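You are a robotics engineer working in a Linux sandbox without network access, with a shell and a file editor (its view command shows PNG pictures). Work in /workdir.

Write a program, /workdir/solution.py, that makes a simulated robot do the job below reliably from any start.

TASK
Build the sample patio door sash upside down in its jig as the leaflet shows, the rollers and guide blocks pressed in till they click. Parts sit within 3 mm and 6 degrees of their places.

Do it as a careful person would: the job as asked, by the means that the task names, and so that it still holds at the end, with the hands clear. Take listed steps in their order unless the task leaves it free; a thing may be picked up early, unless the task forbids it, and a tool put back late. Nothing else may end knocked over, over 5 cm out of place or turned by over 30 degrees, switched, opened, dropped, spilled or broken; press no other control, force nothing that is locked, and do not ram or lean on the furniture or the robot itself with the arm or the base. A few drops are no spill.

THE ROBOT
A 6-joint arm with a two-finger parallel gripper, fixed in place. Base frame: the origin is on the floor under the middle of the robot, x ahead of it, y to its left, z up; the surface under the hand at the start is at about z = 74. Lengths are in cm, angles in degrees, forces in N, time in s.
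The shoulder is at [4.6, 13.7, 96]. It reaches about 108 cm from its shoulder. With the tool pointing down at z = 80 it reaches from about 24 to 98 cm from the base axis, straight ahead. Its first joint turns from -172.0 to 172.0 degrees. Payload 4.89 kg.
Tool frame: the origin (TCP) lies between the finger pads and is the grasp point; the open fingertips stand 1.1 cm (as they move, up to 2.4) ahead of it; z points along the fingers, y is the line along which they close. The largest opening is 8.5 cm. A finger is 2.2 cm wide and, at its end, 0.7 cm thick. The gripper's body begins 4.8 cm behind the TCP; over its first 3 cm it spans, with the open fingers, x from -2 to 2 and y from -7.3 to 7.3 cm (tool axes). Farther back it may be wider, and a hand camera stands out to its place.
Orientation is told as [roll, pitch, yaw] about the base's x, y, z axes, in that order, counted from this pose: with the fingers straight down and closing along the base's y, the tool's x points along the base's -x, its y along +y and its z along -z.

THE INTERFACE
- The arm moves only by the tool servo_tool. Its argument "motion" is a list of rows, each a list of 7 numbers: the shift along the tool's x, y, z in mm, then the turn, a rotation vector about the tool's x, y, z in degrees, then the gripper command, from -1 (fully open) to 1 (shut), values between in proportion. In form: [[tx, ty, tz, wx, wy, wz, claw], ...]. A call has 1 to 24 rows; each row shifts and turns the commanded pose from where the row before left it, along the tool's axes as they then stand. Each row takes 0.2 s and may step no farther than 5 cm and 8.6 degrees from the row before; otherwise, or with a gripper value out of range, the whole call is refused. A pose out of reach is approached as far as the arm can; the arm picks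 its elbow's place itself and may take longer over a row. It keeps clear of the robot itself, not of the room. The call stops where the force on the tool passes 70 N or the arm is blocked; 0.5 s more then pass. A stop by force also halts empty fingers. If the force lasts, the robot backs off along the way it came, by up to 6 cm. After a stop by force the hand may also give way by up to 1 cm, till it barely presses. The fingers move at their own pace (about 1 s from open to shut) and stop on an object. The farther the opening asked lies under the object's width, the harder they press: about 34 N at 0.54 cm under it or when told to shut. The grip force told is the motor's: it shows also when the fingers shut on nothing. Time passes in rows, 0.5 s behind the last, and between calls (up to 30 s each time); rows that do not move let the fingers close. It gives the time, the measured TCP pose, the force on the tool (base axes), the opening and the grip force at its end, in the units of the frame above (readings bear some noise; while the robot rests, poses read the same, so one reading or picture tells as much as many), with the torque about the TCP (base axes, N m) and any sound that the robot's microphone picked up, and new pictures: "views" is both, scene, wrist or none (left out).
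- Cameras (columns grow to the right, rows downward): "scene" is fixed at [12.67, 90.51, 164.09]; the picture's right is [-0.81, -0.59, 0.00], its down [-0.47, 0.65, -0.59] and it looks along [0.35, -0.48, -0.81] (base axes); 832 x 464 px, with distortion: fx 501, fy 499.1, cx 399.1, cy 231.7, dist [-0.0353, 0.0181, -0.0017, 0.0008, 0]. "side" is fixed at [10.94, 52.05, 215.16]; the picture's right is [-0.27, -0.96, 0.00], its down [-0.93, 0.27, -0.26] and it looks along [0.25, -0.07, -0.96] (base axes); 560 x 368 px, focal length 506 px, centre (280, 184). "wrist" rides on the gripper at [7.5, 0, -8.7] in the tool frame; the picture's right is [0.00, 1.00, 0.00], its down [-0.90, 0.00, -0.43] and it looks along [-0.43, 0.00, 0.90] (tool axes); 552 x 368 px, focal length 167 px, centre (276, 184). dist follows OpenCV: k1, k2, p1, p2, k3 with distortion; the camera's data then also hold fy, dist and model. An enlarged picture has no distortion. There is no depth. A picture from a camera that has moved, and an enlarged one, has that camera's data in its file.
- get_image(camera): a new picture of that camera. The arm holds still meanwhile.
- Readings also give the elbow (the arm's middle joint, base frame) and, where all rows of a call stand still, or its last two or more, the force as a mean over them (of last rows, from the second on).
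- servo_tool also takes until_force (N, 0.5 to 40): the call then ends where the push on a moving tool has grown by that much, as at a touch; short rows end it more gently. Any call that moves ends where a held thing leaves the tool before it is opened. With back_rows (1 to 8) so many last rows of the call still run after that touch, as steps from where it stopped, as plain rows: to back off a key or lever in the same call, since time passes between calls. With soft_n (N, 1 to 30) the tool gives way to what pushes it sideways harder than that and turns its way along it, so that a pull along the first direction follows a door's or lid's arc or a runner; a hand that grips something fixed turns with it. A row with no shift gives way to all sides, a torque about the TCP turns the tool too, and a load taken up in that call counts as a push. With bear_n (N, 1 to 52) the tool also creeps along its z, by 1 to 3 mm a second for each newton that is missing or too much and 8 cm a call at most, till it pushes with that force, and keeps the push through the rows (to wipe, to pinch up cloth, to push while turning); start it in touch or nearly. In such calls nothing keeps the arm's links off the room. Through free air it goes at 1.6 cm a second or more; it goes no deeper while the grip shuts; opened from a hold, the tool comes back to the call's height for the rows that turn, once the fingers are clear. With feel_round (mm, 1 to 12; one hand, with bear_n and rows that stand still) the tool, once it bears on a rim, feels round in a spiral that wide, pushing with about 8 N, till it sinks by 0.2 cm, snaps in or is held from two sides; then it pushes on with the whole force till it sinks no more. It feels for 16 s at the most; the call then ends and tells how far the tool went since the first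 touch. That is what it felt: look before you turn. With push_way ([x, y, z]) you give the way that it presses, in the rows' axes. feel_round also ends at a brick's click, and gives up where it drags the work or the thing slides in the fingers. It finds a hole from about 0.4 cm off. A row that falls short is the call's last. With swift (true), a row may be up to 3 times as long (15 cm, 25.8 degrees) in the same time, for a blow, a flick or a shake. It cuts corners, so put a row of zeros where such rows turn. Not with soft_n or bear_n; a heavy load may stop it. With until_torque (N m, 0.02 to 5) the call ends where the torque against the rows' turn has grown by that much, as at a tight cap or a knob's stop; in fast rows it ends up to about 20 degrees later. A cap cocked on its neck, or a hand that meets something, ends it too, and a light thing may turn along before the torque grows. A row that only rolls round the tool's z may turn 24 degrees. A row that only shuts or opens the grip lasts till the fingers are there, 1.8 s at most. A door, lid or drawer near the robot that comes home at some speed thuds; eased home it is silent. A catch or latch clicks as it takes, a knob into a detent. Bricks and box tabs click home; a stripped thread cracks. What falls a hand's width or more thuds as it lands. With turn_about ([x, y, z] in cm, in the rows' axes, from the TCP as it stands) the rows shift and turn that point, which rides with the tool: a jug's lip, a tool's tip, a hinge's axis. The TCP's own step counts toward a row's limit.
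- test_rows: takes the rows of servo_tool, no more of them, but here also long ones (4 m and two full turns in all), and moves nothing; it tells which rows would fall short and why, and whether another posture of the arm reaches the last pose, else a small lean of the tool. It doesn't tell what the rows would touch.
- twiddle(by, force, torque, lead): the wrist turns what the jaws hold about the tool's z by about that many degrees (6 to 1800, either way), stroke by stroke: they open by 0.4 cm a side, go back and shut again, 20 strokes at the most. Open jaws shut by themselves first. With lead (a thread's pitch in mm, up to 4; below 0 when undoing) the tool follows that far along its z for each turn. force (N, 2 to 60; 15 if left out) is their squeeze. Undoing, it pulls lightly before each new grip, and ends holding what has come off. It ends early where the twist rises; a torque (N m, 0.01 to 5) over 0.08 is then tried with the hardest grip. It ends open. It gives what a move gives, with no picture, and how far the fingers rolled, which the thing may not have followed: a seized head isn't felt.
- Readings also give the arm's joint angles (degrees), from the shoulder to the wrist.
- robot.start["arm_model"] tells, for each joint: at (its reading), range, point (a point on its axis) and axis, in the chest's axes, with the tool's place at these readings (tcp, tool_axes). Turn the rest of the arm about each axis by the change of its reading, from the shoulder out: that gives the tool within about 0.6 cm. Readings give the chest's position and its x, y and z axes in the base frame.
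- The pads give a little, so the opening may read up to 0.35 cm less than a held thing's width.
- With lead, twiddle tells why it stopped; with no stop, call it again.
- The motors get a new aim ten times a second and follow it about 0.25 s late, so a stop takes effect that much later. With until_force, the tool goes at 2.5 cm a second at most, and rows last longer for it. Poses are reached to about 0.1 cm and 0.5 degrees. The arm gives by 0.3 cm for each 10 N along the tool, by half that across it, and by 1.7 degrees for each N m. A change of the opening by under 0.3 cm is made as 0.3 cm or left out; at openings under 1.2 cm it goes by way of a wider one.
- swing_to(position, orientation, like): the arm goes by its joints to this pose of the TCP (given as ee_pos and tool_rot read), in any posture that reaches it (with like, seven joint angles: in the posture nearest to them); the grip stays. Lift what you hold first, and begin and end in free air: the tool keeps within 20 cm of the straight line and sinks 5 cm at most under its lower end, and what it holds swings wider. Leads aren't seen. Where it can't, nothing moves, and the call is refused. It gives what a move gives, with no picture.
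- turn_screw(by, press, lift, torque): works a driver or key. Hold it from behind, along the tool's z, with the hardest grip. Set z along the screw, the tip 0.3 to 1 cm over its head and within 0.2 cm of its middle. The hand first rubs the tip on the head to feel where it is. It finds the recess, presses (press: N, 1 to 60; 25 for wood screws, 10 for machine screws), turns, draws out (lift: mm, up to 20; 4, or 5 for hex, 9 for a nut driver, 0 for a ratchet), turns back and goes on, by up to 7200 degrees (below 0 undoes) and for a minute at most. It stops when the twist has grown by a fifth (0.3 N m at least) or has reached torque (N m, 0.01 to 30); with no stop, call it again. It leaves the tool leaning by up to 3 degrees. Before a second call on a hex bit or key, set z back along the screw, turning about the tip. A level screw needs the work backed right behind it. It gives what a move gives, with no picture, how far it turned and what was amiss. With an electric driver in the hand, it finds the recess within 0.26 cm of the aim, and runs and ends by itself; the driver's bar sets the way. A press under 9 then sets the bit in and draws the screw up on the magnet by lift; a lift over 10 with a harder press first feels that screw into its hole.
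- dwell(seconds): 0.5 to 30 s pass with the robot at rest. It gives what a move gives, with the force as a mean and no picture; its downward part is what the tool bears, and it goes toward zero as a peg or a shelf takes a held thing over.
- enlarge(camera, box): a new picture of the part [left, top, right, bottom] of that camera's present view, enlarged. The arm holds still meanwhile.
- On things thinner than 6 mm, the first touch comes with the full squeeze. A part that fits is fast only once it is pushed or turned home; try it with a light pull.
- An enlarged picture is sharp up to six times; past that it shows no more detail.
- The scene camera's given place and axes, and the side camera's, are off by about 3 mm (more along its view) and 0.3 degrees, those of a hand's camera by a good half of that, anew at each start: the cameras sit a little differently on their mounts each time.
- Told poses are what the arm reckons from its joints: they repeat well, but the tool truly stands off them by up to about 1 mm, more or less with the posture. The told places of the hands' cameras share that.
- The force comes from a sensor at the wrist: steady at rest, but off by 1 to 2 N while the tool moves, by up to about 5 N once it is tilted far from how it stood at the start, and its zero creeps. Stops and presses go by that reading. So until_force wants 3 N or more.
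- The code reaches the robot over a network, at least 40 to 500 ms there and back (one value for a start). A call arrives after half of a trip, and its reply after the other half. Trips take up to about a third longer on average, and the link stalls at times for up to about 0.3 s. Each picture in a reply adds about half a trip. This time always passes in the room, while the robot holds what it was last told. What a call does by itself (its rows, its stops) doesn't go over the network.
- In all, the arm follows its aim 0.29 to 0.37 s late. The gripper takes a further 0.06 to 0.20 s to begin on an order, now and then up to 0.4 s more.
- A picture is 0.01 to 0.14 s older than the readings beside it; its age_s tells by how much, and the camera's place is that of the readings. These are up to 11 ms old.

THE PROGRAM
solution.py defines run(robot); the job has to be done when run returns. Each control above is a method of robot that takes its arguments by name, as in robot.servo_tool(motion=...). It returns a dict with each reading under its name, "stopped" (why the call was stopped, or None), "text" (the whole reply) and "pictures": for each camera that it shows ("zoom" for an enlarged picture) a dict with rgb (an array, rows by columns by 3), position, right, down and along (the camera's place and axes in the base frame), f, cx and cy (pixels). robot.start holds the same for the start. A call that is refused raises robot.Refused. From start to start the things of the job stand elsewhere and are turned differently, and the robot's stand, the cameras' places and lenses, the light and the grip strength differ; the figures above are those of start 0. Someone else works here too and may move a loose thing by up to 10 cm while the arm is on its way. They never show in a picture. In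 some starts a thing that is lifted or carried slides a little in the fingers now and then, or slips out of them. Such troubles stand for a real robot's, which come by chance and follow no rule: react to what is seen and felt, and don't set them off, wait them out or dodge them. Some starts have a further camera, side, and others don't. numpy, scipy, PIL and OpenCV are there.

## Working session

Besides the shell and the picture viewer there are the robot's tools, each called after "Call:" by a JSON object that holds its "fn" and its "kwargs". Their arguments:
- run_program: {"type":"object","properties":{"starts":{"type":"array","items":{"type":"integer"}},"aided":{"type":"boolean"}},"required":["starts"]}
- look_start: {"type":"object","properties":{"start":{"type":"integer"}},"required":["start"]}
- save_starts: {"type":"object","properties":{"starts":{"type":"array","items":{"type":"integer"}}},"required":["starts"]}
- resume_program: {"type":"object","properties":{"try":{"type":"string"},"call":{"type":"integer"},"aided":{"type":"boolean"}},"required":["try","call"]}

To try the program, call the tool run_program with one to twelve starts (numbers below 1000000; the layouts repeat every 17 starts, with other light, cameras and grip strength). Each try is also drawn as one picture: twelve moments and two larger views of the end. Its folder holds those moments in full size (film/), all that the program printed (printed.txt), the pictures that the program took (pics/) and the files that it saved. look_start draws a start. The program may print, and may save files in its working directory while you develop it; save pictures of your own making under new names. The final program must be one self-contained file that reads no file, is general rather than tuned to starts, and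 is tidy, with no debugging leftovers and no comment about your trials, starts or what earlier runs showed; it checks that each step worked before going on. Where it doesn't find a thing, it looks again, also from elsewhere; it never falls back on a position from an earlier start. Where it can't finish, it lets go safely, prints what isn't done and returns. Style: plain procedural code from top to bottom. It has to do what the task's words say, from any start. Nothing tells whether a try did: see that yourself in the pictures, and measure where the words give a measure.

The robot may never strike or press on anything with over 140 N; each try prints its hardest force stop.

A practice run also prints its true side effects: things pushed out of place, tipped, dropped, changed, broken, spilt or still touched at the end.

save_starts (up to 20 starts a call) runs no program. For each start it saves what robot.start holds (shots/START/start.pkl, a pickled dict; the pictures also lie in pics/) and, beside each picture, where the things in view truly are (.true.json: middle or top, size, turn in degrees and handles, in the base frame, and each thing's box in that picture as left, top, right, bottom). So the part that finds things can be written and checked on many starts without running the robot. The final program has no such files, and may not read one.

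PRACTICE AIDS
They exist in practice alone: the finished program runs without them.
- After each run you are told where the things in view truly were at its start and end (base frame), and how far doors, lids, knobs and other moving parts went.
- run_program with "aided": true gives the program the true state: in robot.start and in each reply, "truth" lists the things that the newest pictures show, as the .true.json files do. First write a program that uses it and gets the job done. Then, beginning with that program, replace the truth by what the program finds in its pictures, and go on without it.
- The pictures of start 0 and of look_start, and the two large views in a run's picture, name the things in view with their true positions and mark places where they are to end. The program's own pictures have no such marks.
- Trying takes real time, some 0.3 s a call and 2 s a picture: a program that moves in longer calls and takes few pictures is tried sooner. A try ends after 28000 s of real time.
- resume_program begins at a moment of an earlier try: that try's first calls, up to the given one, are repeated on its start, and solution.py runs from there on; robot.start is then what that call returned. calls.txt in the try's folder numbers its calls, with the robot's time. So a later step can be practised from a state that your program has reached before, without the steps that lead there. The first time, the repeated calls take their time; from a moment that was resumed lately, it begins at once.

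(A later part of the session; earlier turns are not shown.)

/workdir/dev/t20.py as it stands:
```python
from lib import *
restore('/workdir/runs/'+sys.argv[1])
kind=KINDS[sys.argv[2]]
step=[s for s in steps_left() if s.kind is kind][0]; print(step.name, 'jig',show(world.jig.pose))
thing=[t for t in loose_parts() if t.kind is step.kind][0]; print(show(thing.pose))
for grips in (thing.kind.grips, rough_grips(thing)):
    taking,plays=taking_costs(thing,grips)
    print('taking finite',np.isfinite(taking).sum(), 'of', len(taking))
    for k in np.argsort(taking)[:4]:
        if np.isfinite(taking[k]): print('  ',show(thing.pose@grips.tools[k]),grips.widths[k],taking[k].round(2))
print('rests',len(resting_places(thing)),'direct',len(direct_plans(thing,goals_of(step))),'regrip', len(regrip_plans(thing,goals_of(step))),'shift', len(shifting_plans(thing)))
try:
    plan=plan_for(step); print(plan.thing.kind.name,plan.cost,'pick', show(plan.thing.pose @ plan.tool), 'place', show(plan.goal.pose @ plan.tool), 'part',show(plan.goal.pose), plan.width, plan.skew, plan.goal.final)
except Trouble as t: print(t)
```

```bash
cd /workdir/dev; python3 t20.py 067_start16/s_707.pkl roller; python3 t20.py 067_start41/s_746.pkl "guide block"; grep -n "DROP roller" -A40 ../runs/067_start16/o.txt | grep "DROP\|locate\|STEP\|cand roller" | cut -c1-170 | head; sed -n '/DUMP 103/,/DUMP 124/p' ../runs/067_start13/o.txt | grep -v servo | cut -c1-170
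```

```text
second roller jig [63.55 37.55 73.99] [ 0.  0. 90.]
[68.67 31.31 75.32] [-66.1   0.2  88. ]
taking finite 0 of 2484
taking finite 0 of 14904
rests 180 direct 0 regrip 0 shift 0
there is no way to take the second roller
second guide block jig [63.39 32.43 73.96] [ 0.   0.  90.1]
[87.34 21.33 74.92] [ 67.4   0.4 -96.1]
taking finite 0 of 784
taking finite 5 of 4704
   [85.74 20.61 76.79] [ 179.5   37.4 -156.5] 3.5 10.67
   [85.38 20.45 76.4 ] [-179.3  -52.4   23.3] 3.5 10.72
   [85.17 20.36 76.58] [-179.3  -52.4   23.3] 3.5 10.79
   [85.58 20.53 77.03] [ 179.5   37.4 -156.5] 3.5 11.09
rests 216 direct 0 regrip 0 shift 0
there is no way to take the second guide block
640:[111] DROP roller [56.44  9.83 83.32] [ 73.2 -14.8  34.2]
657-[114]    cand roller [59.75 11.87 74.69] [ 90.    0.  162.2] 0.79 0.44 1
658-[114]    cand roller [63.37 80.8  75.84] [ 0.   0.  15.6] 0.37 0.06 0
659-[114]    cand roller [55.77 80.82 75.84] [ 0.   0.  12.8] 0.37 0.06 0
660-[114]    cand roller [55.97 80.91 74.69] [90.   0.  27.7] 0.32 0.04 0
661-[114]    cand roller [64.17 81.41 74.69] [ 90.   0. 168.] 0.44 0.09 0
664-[115] STEP first roller roller 13.35 pick [59.94 12.44 76.49] [-180.     0.  -107.8] place [61.81 31.9  95.69] [ 0.1 90.   0. ] 5.00 0.00 True
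712:[118] DROP roller [ 68.33  30.96 101.19] [23.   0.9 85.1]
729-[121]    cand roller [69.09 31.17 75.84] [ 0.   0.  88.6] 0.38 0.11 1
730-[121]    cand roller [63.42 80.84 75.84] [  0.    0.  164.7] 0.36 0.05 1
[29] DUMP 103 first stile upset
[35]    locate stile 8 [75.93 47.49 75.88] [ 84.8   0.3 -88.2] cover 0.68 q 0.67 389 merit 0.00 ERR [ 0.03 -0.01  0.08] yaw -88.2/-88.0 tilt 84.8/95
[37]    locate stile 8 [75.93 47.49 75.88] [-95.2   0.3 -88.2] cover 0.67 q 0.67 391 merit 0.00 ERR [ 0.03 -0.01  0.08] yaw -88.2/-88.0 tilt 84.8/95
[39]    locate stile 8 [73.24 73.27 80.25] [  2.4   0.3 -99. ] cover -0.02 q 0.37 355 merit 0.00 ERR [-2.66 25.77  4.45] yaw -99.0/-88.0 tilt 2.5/95
[39] survey: missing ['stile'] []
[39] in place? first stile [0.04 0.03 0.05] [ 0.09 -0.09 -0.12] 0.15 216 ERR [-7.39 -9.87  8.23] yaw 90.0/-88.0 tilt 0.1/95
[39] DUMP 124 first stile
```

```bash
cd /workdir; ls; ls src dev | head -100; wc -l src/*.py
```

```text
dev
pics
runs
shots
solution.py
src
start0
dev:
base.py
base2.py
bench0.py
build.py
ed.py
ev.sh
final_037.py
fitlib.py
hooks.py
last.sh
lib.py
m_a.py
m_b.py
m_c.py
m_cal.py
m_common.py
m_d.py
m_drop.py
m_drop1.py
m_one.py
m_pane0.py
m_res.py
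m_side.py
m_survey.py
mont.py
ortho.py
pic.py
rep.sh
seeat.py
solution_053.py
src_028
src_031
src_037
src_041
src_042
src_050
src_053
src_058
src_066
t1.py
t10.py
t11.py
t12.py
t13.py
t14.py
t15.py
t16.py
t17.py
t18.py
t19.py
t2.py
t20.py
t21.py
t22.py
t23.py
t3.py
t4.py
t5.py
t6.py
t7.py
t8.py
t9.py

src:
a_geometry.py
a_parts.py
b_arm.py
c_vision.py
d_survey.py
e_grasp.py
f_task.py
   145 src/a_geometry.py
    87 src/a_parts.py
   261 src/b_arm.py
   176 src/c_vision.py
   506 src/d_survey.py
   241 src/e_grasp.py
   589 src/f_task.py
  2005 total
```

```bash
cd /workdir; cat src/a_geometry.py src/a_parts.py src/b_arm.py
```

```text
"""Builds the sample patio door sash upside down in its jig.

Lengths are in cm, angles in degrees. A pose is a 4 x 4 matrix. A box is a pose whose
axes are scaled by the box's half sizes.
"""
import collections
import functools
import itertools
from types import SimpleNamespace as Record

import cv2
import numpy as np
from numpy.linalg import inv, norm
from scipy.ndimage import gaussian_filter1d
from scipy.spatial.transform import Rotation

robot = None
arm = Record()
world = Record()


class Trouble(Exception):
    """A step did not go as planned."""


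# ---------------------------------------------------------------- geometry

def frame(position=(0, 0, 0), turn=(0, 0, 0)):
    pose = np.eye(4)
    pose[:3, :3] = cv2.Rodrigues(np.radians(turn))[0]
    pose[:3, 3] = position
    return pose


def turned(x=0, y=0, z=0):
    return frame(turn=(x, y, z))


def raised(pose, height):
    return frame((0, 0, height)) @ pose


def apply(pose, points):
    return np.asarray(points, float) @ pose[:3, :3].T + pose[:3, 3]


def unit(vectors):
    return vectors / np.maximum(norm(vectors, axis=-1, keepdims=True), 1e-9)


def turn_of(pose):
    return Rotation.from_matrix(pose[:3, :3]).as_rotvec(degrees=True)


def apart(a, b):
    """Distance and angle between two poses."""
    return np.array([norm(a[:3, 3] - b[:3, 3]), norm(turn_of(inv(a) @ b))])


def level(pose, height):
    """A pose stood upright at a height, with the heading of its x."""
    return frame((*pose[:2, 3], height), (0, 0, np.degrees(np.arctan2(pose[1, 0], pose[0, 0]))))


def box(x, y, z):
    low, high = np.array([x, y, z], float).T
    return frame((low + high) / 2) * [*np.abs(high - low) / 2, 1]


def extent(boxes):
    return np.abs(boxes[..., :3, 0]) + np.abs(boxes[..., :3, 1]) + np.abs(boxes[..., :3, 2])


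def lowest(boxes):
    return (boxes[..., 2, 3] - extent(boxes)[..., 2]).min(-1)


def clearance(groups, obstacles, enough=4.0):
    """The least gap between each group of boxes and the obstacles, by separating axes."""
    least = np.full(len(groups), float(enough))
    middles, reaches = groups[..., :3, 3].transpose(2, 0, 1), extent(groups).transpose(2, 0, 1) + enough
    lows, highs = middles - reaches, middles + reaches
    for obstacle, half in zip(obstacles, extent(obstacles)):
        low, high = (obstacle[:3, 3] + sign * half for sign in (-1, 1))
        near = (lows[2] < high[2]) & (lows[1] < high[1]) & (highs[1] > low[1]) & (lows[0] < high[0]) & (highs[0] > low[0])
        group, member = np.nonzero(near & (highs[2] > low[2]))
        if not len(group):
            continue
        size = norm(obstacle[:3, :3], axis=0)
        local = (inv(obstacle / [*size, 1]) @ groups[group, member])[:, :3].transpose(2, 1, 0)
        edges, offset = local[:3], local[3]
        crossed = [np.array([0 * e[0], e[2], -e[1]]) for e in edges] + [np.array([e[2], 0 * e[0], -e[0]]) for e in edges]
        axes = np.array([*np.eye(3)[:, :, None] + 0 * offset, *edges, *crossed, *[np.array([e[1], -e[0], 0 * e[0]]) for e in edges]])
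        spans = np.abs(np.einsum('akn,ekn->ean', axes, local))
        lengths = np.sqrt(np.einsum('akn,akn->an', axes, axes))
        gaps = (spans[3] - spans[0] - spans[1] - spans[2] - np.einsum('akn,k->an', np.abs(axes), size) - 1e-6) / (lengths + 1e-12)
        np.minimum.at(least, group, gaps.max(0))
    return least


# ---------------------------------------------------------------- shapes
# A shape has edges (two ends and the normals of the two faces that meet there)
# and convex solids (sets of half spaces) that hide what lies behind them.

def rectangle(half_x, half_y, x=0):
    return np.array([[half_x, half_y], [-half_x, half_y], [-half_x, -half_y], [half_x, -half_y]]) + [x, 0]


def loft(*levels):
    """The convex solid through outlines that are given as (height, outline) from below."""
    rings = [np.c_[outline, np.full(len(outline), z)] for z, outline in levels]
    sides = [unit(np.cross(np.roll(a, -1, 0) - a, b - a)) for a, b in zip(rings, rings[1:])]
    up = np.tile([0, 0, 1.0], (len(rings[0]), 1))
    faces = [-up, *sides, up]
    edges = [np.stack([r, np.roll(r, -1, 0), faces[i], faces[i + 1]], 1) for i, r in enumerate(rings)]
    edges += [np.stack([a, b, n, np.roll(n, 1, 0)], 1) for a, b, n in zip(rings, rings[1:], sides)]
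    normals = np.vstack([*sides, -up[:1], up[:1]])
    return Record(edges=np.vstack(edges), solids=[np.c_[normals, (normals @ np.vstack(rings).T).max(1)]])


def prism(outline, bottom, top):
    return loft((bottom, outline), (top, outline))


def rim(outline, z):
    """The outline of an opening in the face at height z, which looks away from the middle."""
    ring = np.c_[outline, np.full(len(outline), z)]
    normal = np.tile([0, 0, np.sign(z)], (len(ring), 1))
    return Record(edges=np.stack([ring, np.roll(ring, -1, 0), normal, normal], 1), solids=[])


def join(*shapes):
    return Record(edges=np.vstack([s.edges for s in shapes]), solids=[h for s in shapes for h in s.solids])


def moved(shape, pose):
    edges = shape.edges @ pose[:3, :3].T
    edges[:, :2] += pose[:3, 3]
    return Record(edges=edges, solids=[h * [1, 1, 1, -1] @ inv(pose) * [1, 1, 1, -1] for h in shape.solids])


def solid_of(some_box):
    axes = unit(some_box[:3, :3].T)
    normals = np.vstack([axes, -axes])
    return np.c_[normals, normals @ some_box[:3, 3] + np.tile(norm(some_box[:3, :3], axis=0), 2)]


# ---------------------------------------------------------------- the things of the job
# A part's frame lies in its middle, with z up as it stands in the jig.

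HALF_TURN = [turned(z=0), turned(z=180)]
QUARTER_TURNS = [turned(z=90 * k) for k in range(4)]
FACES_UP = [turned(x=90 * k) for k in range(4)] + [turned(y=90), turned(y=-90)]
CUBE_TURNS = [frame(turn=turn) for turn in Rotation.create_group('O').as_rotvec(degrees=True)]
SOCKET = 9.9
ROLLER_POCKET = 5.5
BOARD = 0.8


def kind_of(name, size, shape, colour, alike, boxes=None, bulk=None, opaque=None):
    """alike are the turns that leave a thing looking the same; bulk is the box that has its colour."""
    half = np.array(size) / 2
    whole = box(*zip(-half, half))
    return Record(name=name, half=half, shape=shape, colour=colour, alike=alike,
                  boxes=np.array(boxes or [whole]), bulk=whole if bulk is None else bulk, opaque=opaque or boxes or [whole])


def rail_shape(half_height, *openings):
    sockets = [rectangle(0.83, 0.83, x) for x in (-SOCKET, SOCKET)] + [rectangle(8.83, 0.36)]
    grooved = -half_height if openings else half_height
    return join(prism(rectangle(11.5, 1.3), -half_height, half_height),
                *[rim(outline, grooved) for outline in sockets], *[rim(outline, half_height) for outline in openings])


def stile_shape():
    notch = [[1.6, -0.365], [1.1, -0.365], [1.1, 0.365], [1.6, 0.365]]
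    shape = join(prism(np.vstack([rectangle(1.6, 1.3), notch]), -6, 6), *[rim(rectangle(0.83, 0.83), z) for z in (-6, 6)])
    shape.solids = prism(rectangle(1.6, 1.3), -6, 6).solids
    return shape


def pane_shape():
    shape = join(prism(rectangle(8.7, 6.7), -0.3, 0.3), *[rim(rectangle(7.9, 5.9), z) for z in (-0.3, 0.3)])
    shape.solids = []
    return moved(shape, turned(x=90))


def roller_shape():
    angles = np.radians(np.arange(0, 360, 15))
    wheel = prism(1.7 * np.c_[np.cos(angles), np.sin(angles)], -0.36, 0.36)
    wheel.edges = wheel.edges[:2 * len(angles)]
    body = loft((-1.85, rectangle(2.36, 0.56)), (-1.63, rectangle(2.51, 0.71)), (0.54, rectangle(2.51, 0.71)))
    return join(body, moved(wheel, frame((0, 0, 0.15), (90, 0, 0))))


def jig_shape():
    def block(half_x, half_y, x, y):
        return moved(loft((0.8, rectangle(half_x, half_y)), (2.15, rectangle(half_x, half_y)),
                          (2.45, rectangle(half_x - 0.2, half_y - 0.2))), frame((x, y, 0)))
    return join(prism(rectangle(14, 4.45), 0, 0.8), *[block(0.71, 2.7, 12.29 * x, 0) for x in (-1, 1)],
                *[block(2.5, 0.7, 8.835 * x, 2.05 * y) for x in (-1, 1) for y in (-1, 1)])


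HEAD_RAIL = kind_of('head rail', (23, 2.6, 3.2), rail_shape(1.6), 'dark', HALF_TURN)
ROLLER_RAIL = kind_of('roller rail', (23, 2.6, 4.4), rail_shape(
    2.2, rectangle(1.83, 0.73), *[rectangle(0.71, 0.71, x) for x in (-SOCKET, SOCKET)],
    *[rectangle(2.53, 0.73, x) for x in (-ROLLER_POCKET, ROLLER_POCKET)]), 'dark', HALF_TURN)
PEG = kind_of('corner peg', (1.6, 1.6, 5), loft(
    (-2.5, rectangle(0.64, 0.64)), (-2.22, rectangle(0.8, 0.8)), (2.22, rectangle(0.8, 0.8)), (2.5, rectangle(0.64, 0.64))),
    'white', QUARTER_TURNS + [turn @ turned(x=180) for turn in QUARTER_TURNS])
STILE = kind_of('stile', (3.2, 2.6, 12), stile_shape(), 'dark', [turned(), turned(x=180)])
PANE = kind_of('pane', (17.4, 0.6, 13.4), pane_shape(), 'dark', HALF_TURN + [turn @ turned(x=180) for turn in HALF_TURN],
               opaque=[turn @ bar for turn in (turned(), turned(y=180))
                       for bar in (box((-8.7, 8.7), (-0.3, 0.3), (5.9, 6.7)), box((7.9, 8.7), (-0.3, 0.3), (-6.7, 6.7)))])
ROLLER_BOXES = [box((-2.5, 2.5), (-0.7, 0.7), (-1.85, 0.5)), box((-1.5, 1.5), (-0.42, 0.42), (0.5, 1.85))]
ROLLER = kind_of('roller', (5, 1.4, 3.7), roller_shape(), 'silver', HALF_TURN, ROLLER_BOXES, ROLLER_BOXES[0])
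GUIDE = kind_of('guide block', (2.2, 2.2, 2.2), join(
    loft((-1.1, rectangle(0.57, 0.57)), (-0.87, rectangle(0.7, 0.7)), (0.08, rectangle(0.7, 0.7))),
    loft((0.08, rectangle(1.1, 1.1)), (0.87, rectangle(1.1, 1.1)), (1.1, rectangle(0.95, 0.95)))), 'dark', QUARTER_TURNS,
    [box((-1.1, 1.1), (-1.1, 1.1), (0.1, 1.1)), box((-0.68, 0.68), (-0.68, 0.68), (-1.1, 0.1))])
SEAL = kind_of('dust seal', (3.6, 1.4, 2.4), join(prism(rectangle(1.67, 0.58), 0.22, 1.13), loft(
    (-1.2, rectangle(1.66, 0.56)), (-0.98, rectangle(1.8, 0.7)), (0.22, rectangle(1.8, 0.7)))), 'grey', HALF_TURN)
JIG_BOXES = [box((-14, 14), (-4.45, 4.45), (0, 0.8)), box((6.3, 13), (-2.75, 2.75), (0, 2.45)),
             box((-13, -6.3), (-2.75, 2.75), (0, 2.45))]
JIG = kind_of('jig', (28, 8.9, 0), jig_shape(), 'wood', HALF_TURN, JIG_BOXES, JIG_BOXES[0])
HOLDER_BOXES = [box((-7, 7), (-3, 3), (0, 0.8)), box((-6, 6), (-1.8, 1.8), (0, 3))]
HOLDER = kind_of('pane holder', (14, 6, 0), join(prism(rectangle(7, 3), 0, 0.8), *[
    prism(rectangle(6, 0.7) + [0, y], 0.8, 3) for y in (-1.1, 1.1)]), 'wood', HALF_TURN, HOLDER_BOXES, HOLDER_BOXES[0])
LEAFLET = kind_of('leaflet', (0, 42, 0), moved(prism(rectangle(0.1, 21, 0.1), 0, 30.7), turned(y=16)), 'silver', [turned()],
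                  [turned(y=16) @ b for b in (box((0, 0.6), (-21, 21), (0, 30.7)), box((0, 12), (-10, 10), (0, 26)))])
STOCK = [(JIG, 1), (HOLDER, 1), (HEAD_RAIL, 1), (ROLLER_RAIL, 1), (PANE, 1), (STILE, 2),
         (PEG, 4), (ROLLER, 2), (GUIDE, 2), (SEAL, 1)]


# ---------------------------------------------------------------- the arm's geometry

POINTING_DOWN = turned(y=180)
UPPER_ARM, FOREARM, WRIST_ASIDE, WRIST_AHEAD, HAND_LENGTH = 42.5, 39.2, 13.35, 10.0, 24.2
JOINT_LOW = np.array([-165, -90, 14, -60, 25, -170])
JOINT_HIGH = np.array([165, 105, 148, 265, 155, 170])
FULL_OPENING = 8.52


def spin(axis, angles):
    a, b = {'x': (1, 2), 'y': (2, 0), 'z': (0, 1)}[axis]
    poses = np.tile(np.eye(4), (len(angles), 1, 1))
    poses[:, a, a] = poses[:, b, b] = np.cos(np.radians(angles))
    poses[:, b, a] = np.sin(np.radians(angles))
    poses[:, a, b] = -poses[:, b, a]
    return poses


def link_frames(joints):
    """Frames of forearm, first wrist link, second wrist link and tool for rows of joint angles."""
    j = np.atleast_2d(joints).T
    elbow = frame(arm.shoulder) @ spin('z', j[0]) @ spin('y', j[1]) @ frame((0, 0, UPPER_ARM)) @ spin('y', j[2])
    first = elbow @ frame((0, 0, FOREARM)) @ spin('y', -j[3])
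    second = first @ frame((WRIST_AHEAD, WRIST_ASIDE, 0)) @ spin('x', 90 - j[4])
    tool = second @ spin('z', -j[5]) @ frame((0, 0, -HAND_LENGTH)) @ POINTING_DOWN
    return elbow, first, second, tool


def joints_for(poses):
    """Joint angles for tool poses, with the elbow up, and whether each pose is in reach."""
    poses = np.reshape(poses, (-1, 4, 4))
    wrist = poses[:, :3, 3] - HAND_LENGTH * poses[:, :3, 2] - arm.shoulder
    radius = np.sqrt(np.maximum((wrist[:, :2] ** 2).sum(1) - WRIST_ASIDE ** 2, 1))
    pan = np.degrees(np.arctan2(wrist[:, 1], wrist[:, 0]) - np.arctan2(WRIST_ASIDE, radius))
    rest = spin('z', -pan) @ poses @ POINTING_DOWN
    pitch = np.arctan2(rest[:, 0, 2], rest[:, 2, 2])
    roll = np.arcsin(np.clip(-rest[:, 1, 2], -1, 1))
    twist = np.arctan2(rest[:, 1, 0], rest[:, 1, 1])
    out, up = radius - WRIST_AHEAD * np.cos(pitch), wrist[:, 2] + WRIST_AHEAD * np.sin(pitch)
    bend = np.arccos(np.clip((out ** 2 + up ** 2 - UPPER_ARM ** 2 - FOREARM ** 2) / (2 * UPPER_ARM * FOREARM), -1, 1))
    lean = np.arctan2(out, up) - np.arctan2(FOREARM * np.sin(bend), UPPER_ARM + FOREARM * np.cos(bend))
    joints = np.c_[pan, np.degrees(np.c_[lean, bend, lean + bend - pitch, np.pi / 2 - roll, -twist])]
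    return joints, ((joints > JOINT_LOW) & (joints < JOINT_HIGH)).all(1)


def fingertip(opening):
    """How far the fingertips stand ahead of the TCP."""
    return np.sqrt(5.715 ** 2 - (opening / 2 - 0.55) ** 2) - 3.27


@functools.lru_cache(None)
def hand_boxes(opening):
    tip, half = fingertip(opening), opening / 2
    boxes = [box((-2, 2), np.array([-1, 1]) * max(half + 3.2, 6.6), (-10, tip - 6.2)),
             box((-3.9, 3.9), (-4.3, 4.3), (-16, -6.8)),
             box((3, 10.5), (-2, 2), (-14.5, -8.2)),
             box((-7, -3), (-2.5, 2.5), (-14, -6.8))]
    for side in (-1, 1):
        boxes += [box((-1.1, 1.1), side * (half + np.array([0, 0.8])), (tip - 1.9, tip)),
                  box((-1.3, 1.3), side * (half + np.array([0, 1.6])), (tip - 3.6, tip - 1.9)),
                  box((-2, 2), side * (half + np.array([0, 3.1])), (tip - 6.2, tip - 3.6))]
    return np.array(boxes)


def arm_boxes(joints, carried):
    """The boxes of the arm's outer links and of what rides on the tool, for rows of joint angles."""
    elbow, first, second, tool = link_frames(joints)
    thick = np.array([-4.2, 4.2])
    links = [elbow @ box(thick, (-4.2, 5), (0, FOREARM + 4.2)),
             elbow @ box((-6, 6), (-6, 19), (-6, 12)),
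             first @ box(thick, (-6, WRIST_ASIDE + 4.2), thick),
             first @ box((-6, WRIST_AHEAD + 4.2), WRIST_ASIDE + thick, thick),
             second @ box(thick, thick, (-10, 6))]
    return np.concatenate([np.stack(links, 1), tool[:, None] @ carried], 1)


def carried_boxes():
    hand = hand_boxes(arm.opening)
    return np.concatenate([hand, arm.hold @ arm.load.kind.boxes]) if arm.load else hand


def others(*ignored):
    return [thing for thing in world.things if not any(thing is other for other in ignored)]


def loose_parts():
    return [thing for thing in world.things if not thing.built and thing.kind not in (JIG, HOLDER, LEAFLET)]


def obstacles(*ignored):
    return np.concatenate([world.keep_out] + [t.pose @ t.kind.boxes for t in others(arm.load, *ignored)])


def off_bench(boxes):
    """How far groups of boxes are from the bench. Only for a fallen pane may they come down between it and the robot's stand."""
    if not world.by_edge:
        return lowest(boxes) - world.top
    return clearance(boxes, np.array([world.bench @ box((-BENCH_DEPTH / 2 - 0.6, 60), (-200, 200), (-74, 0)),
                                      box((-16, 21), (-24, 19), (0, 84))]))


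# ---------------------------------------------------------------- moving

def told_pose(reply):
    pose = frame(reply['ee_pos'])
    pose[:3, :3] = Rotation.from_euler('xyz', reply['tool_rot'], degrees=True).as_matrix()
    return pose @ POINTING_DOWN


def line(start, end, step):
    """Poses from start to end, at most step apart and within the turn that a row allows."""
    distance, angle = apart(start, end)
    count = int(max(1, np.ceil(distance / step), np.ceil(angle / 8)))
    change = inv(start) @ end
    return [start @ frame(change[:3, 3] * k / count, turn_of(change) * k / count) for k in range(1, count + 1)]


def send(poses, options):
    """One call of the arm, with a row for each pose. Gives the poses that it passed, back from where it is now."""
    rows, aims = [], [arm.aim]
    for pose in poses:
        change = inv(aims[-1]) @ pose
        shift, turn = np.round(change[:3, 3], 2), np.round(turn_of(change), 1)
        rows.append([float(v) for v in (*shift * 10, *turn, arm.claw)])
        aims.append(aims[-1] @ frame(shift, turn))
    arm.reply = robot.servo_tool(motion=rows, **options)
    arm.opening, arm.aim, arm.told = arm.reply['gripper_width'], aims[-1], told_pose(arm.reply)
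    arm.snapped |= any(sound in str(arm.reply.get('heard')) for sound in ('snap', 'click'))
    arm.stopped = arm.reply['stopped'] or ('out of reach' if 'out of reach' in arm.reply['text'] else '')
    if arm.stopped:
        passed = [pose for a, b in zip(aims, aims[1:]) for pose in [a, *line(a, b, 0.1)]]
        nearest = min(passed, key=lambda pose: apart(pose, arm.told) @ [1, 0.1])
        arm.aim = nearest if (apart(nearest, arm.told) < (0.5, 2)).all() else arm.told
    note('  servo', len(rows), options or '', apart(arm.aim, arm.told), brief(arm.reply))  #DEV
    return aims[::-1]


def follow(poses, **options):
    """Leads the tool through the poses. Tells whether it came to the last."""
    for first in range(0, len(poses), 24):
        way_back = send(poses[first:first + 24], options)
        stopped = arm.stopped
        if arm.load and 'left the tool' in stopped:
            send([arm.aim] * 5, {})
        if arm.load and arm.opening < 0.3:
            world.things = others(arm.load)
            name, arm.load = arm.load.kind.name, None
            raise Trouble(f'the {name} slipped out of the fingers')
        nearest = np.argmin([apart(pose, arm.told) @ [1, 0.1] for pose in way_back])
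        if stopped == 'out of reach':
            send([*line(arm.aim, way_back[nearest], 2), *way_back[nearest + 1:]][:24], {})
            raise Trouble('the place is out of reach')
        if stopped:
            return False
        if (apart(arm.aim, arm.told) > (1.2, 4)).any():
            send(way_back[1:nearest + 2], {})
            raise Trouble('something is in the way of the arm')
    return True


def move(*poses, step=2.0, **options):
    """Moves along straight lines."""
    return follow([p for a, b in zip((arm.aim, *poses), poses) for p in line(a, b, step)], **options)


def set_opening(opening):
    arm.claw = float(np.clip(1 - 2 * opening / FULL_OPENING, -1, 1))
    follow([arm.aim])


def settle(pose):
    """Goes to a pose with a last step that is large enough for the arm to follow it exactly."""
    return move(raised(pose, 0.35) @ turned(z=1.5), pose, pose, step=0.9)


def sweep(a, b, step):
    """Joint angles from a to b, so close that the tool moves about step from one to the next."""
    coarse = link_frames(np.linspace(a, b, 5))[3]
    shifts, turns = zip(*map(apart, coarse, coarse[1:]))
    return np.linspace(a, b, 1 + int(max(1, np.ceil(4 * max(max(shifts) / step, max(turns) / (1.8 * step))))))


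def fall_risk(places):
    """How bad it is to lose a part at these places: the higher up and the nearer the bench's edge or the leaflet, the worse."""
    x, y, height = np.moveaxis(apply(inv(world.bench), places), -1, 0)
    from_leaflet = norm(np.maximum(np.abs(apply(inv(world.leaflet.pose), places)[..., :2]) - (0, 21), 0), axis=-1)
    inside = np.min([x + BENCH_DEPTH / 2, BENCH_WIDTH / 2 - np.abs(y), from_leaflet - 4], 0)
    return height / 8 + 30 * np.exp(np.minimum(-inside / (0.3 * np.abs(height) + 1), 1))


def possible_ways(start, goal, rising):
    """Poses, and ways through them as rows of their numbers. A rising way keeps low till it is near the goal."""
    def above(pose):
        inward = unit((arm.shoulder - pose[:3, 3]) * [1, 1, 0])
        shifts = [inward * back + [0, 0, up] for back in (0, 8, 20) for up in (0, 2, 5, 9, 14, 19, 26, 36)]
        shifts += [inward * 3 + [0, side, up] for side in (-5, 5) for up in (3, 10, 22)]
        return [frame(shift) @ pose for shift in shifts]

    poses = above(start) + above(goal)
    last = len(poses) // 2
    ways = [(0, a, a, b, b, last) for a in range(last) for b in range(last, 2 * last)]
    poses.append(frame((-6, 0, 1.5)) @ goal)
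    for x, y in itertools.product((-11, -6, 0, 11), (-24, -12, 0, 12, 24)) if rising else ():
        top, first = frame((x, y, 1.5)) @ goal, len(poses)
        shift = (top - start)[:3, 3]
        poses += [top] + [frame((*shift[:2], up)) @ start for up in (2, 5, 9, 14, shift[2], shift[2] + 6)]
        ways += [(0, a, first + low, first + high, b, last) for low in (1, 2, 3, 4) for a in range(low + 1)
                 for high in (0, 5, 6) for b in (last, last + 2, 2 * last)]
    return poses, np.array(ways)


def route(start, goal, carried, around):
    """Joint angles at the corners of a clear way between two tool poses, or None. A load is kept where a fall does least harm."""
    def room(joints):
        boxes = arm_boxes(joints, carried)
        return np.minimum(clearance(boxes, around), off_bench(boxes))

    @functools.lru_cache(None)
    def gaps_on(a, b):
        joints = sweep(nodes[a], nodes[b], 1.5)
        return room(joints), link_frames(joints)[3][:, :3, 3]

    @functools.lru_cache(None)
    def clear(a, b, margin):
        gaps, spots = gaps_on(a, b) if a != b else (free[[a]], places[[a]])
        near_ends = [min(free[end], margin) - 0.3 + 0.15 * norm(spots - places[end], axis=1) for end in ends]
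        return (gaps >= np.minimum(margin, np.minimum(*near_ends))).all()

    loaded = len(carried) > len(hand_boxes(0))
    poses, ways = possible_ways(start, goal, loaded and goal[2, 3] > start[2, 3] + 10)
    nodes, reached = joints_for(poses)
    ends = ways[0, [0, -1]]
    reached[ends] = True
    places, free, ways = link_frames(nodes)[3][:, :3, 3], room(nodes), ways[reached[ways].all(1)]
    lengths = np.maximum(norm(np.diff(places[ways], axis=1), axis=-1), np.abs(np.diff(nodes[ways], axis=1)).max(-1) / 2.5)
    risks = fall_risk(np.linspace(places[ways[:, :-1]], places[ways[:, 1:]], 5)).mean(0) if loaded else 0
    costs = np.outer((1, 1.25 if loaded else 10, 100, 1000), (lengths * (1 + risks)).sum(1))
    for tier, k in zip(*np.unravel_index(costs.argsort(None), costs.shape)):
        way, margin = ways[k].tolist(), (3.0, 1.5, 0.7, 0.15)[tier]
        if all(clear(a, b, margin) for a, b in [*zip(way, way), *zip(way[::-1][1:], way[::-1])]):
            return [nodes[node] for node, _ in itertools.groupby(way)]
    return None


def travel(goal):
    """Goes to a pose along a clear way; slowly and by feel where it is tight or leads down among the things."""
    carried, around = carried_boxes(), obstacles()
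    corners = route(arm.aim, goal, carried, around)
    if corners is None:
        raise Trouble('no clear way for the arm')
    legs = [sweep(a, b, 3 if arm.load else 4.2) for a, b in zip(corners, corners[1:])]
    joints = np.vstack([corners[0]] + [rows for leg in legs for rows in (leg[1:], leg[-1])])
    boxes = arm_boxes(joints, carried)
    heights = lowest(boxes) - world.top
    wary = (clearance(boxes, around)[1:] < 1.2) | ((heights[1:] < 13) & (np.diff(heights) < -0.3))
    poses = zip(link_frames(joints[1:])[3], wary | np.r_[False, wary[:-1]])
    for slowly, stretch in itertools.groupby(poses, key=lambda item: item[1]):
        if not follow([pose for pose, _ in stretch], **(dict(until_force=12) if slowly else {})):
            raise Trouble('the arm was stopped on its way')
```

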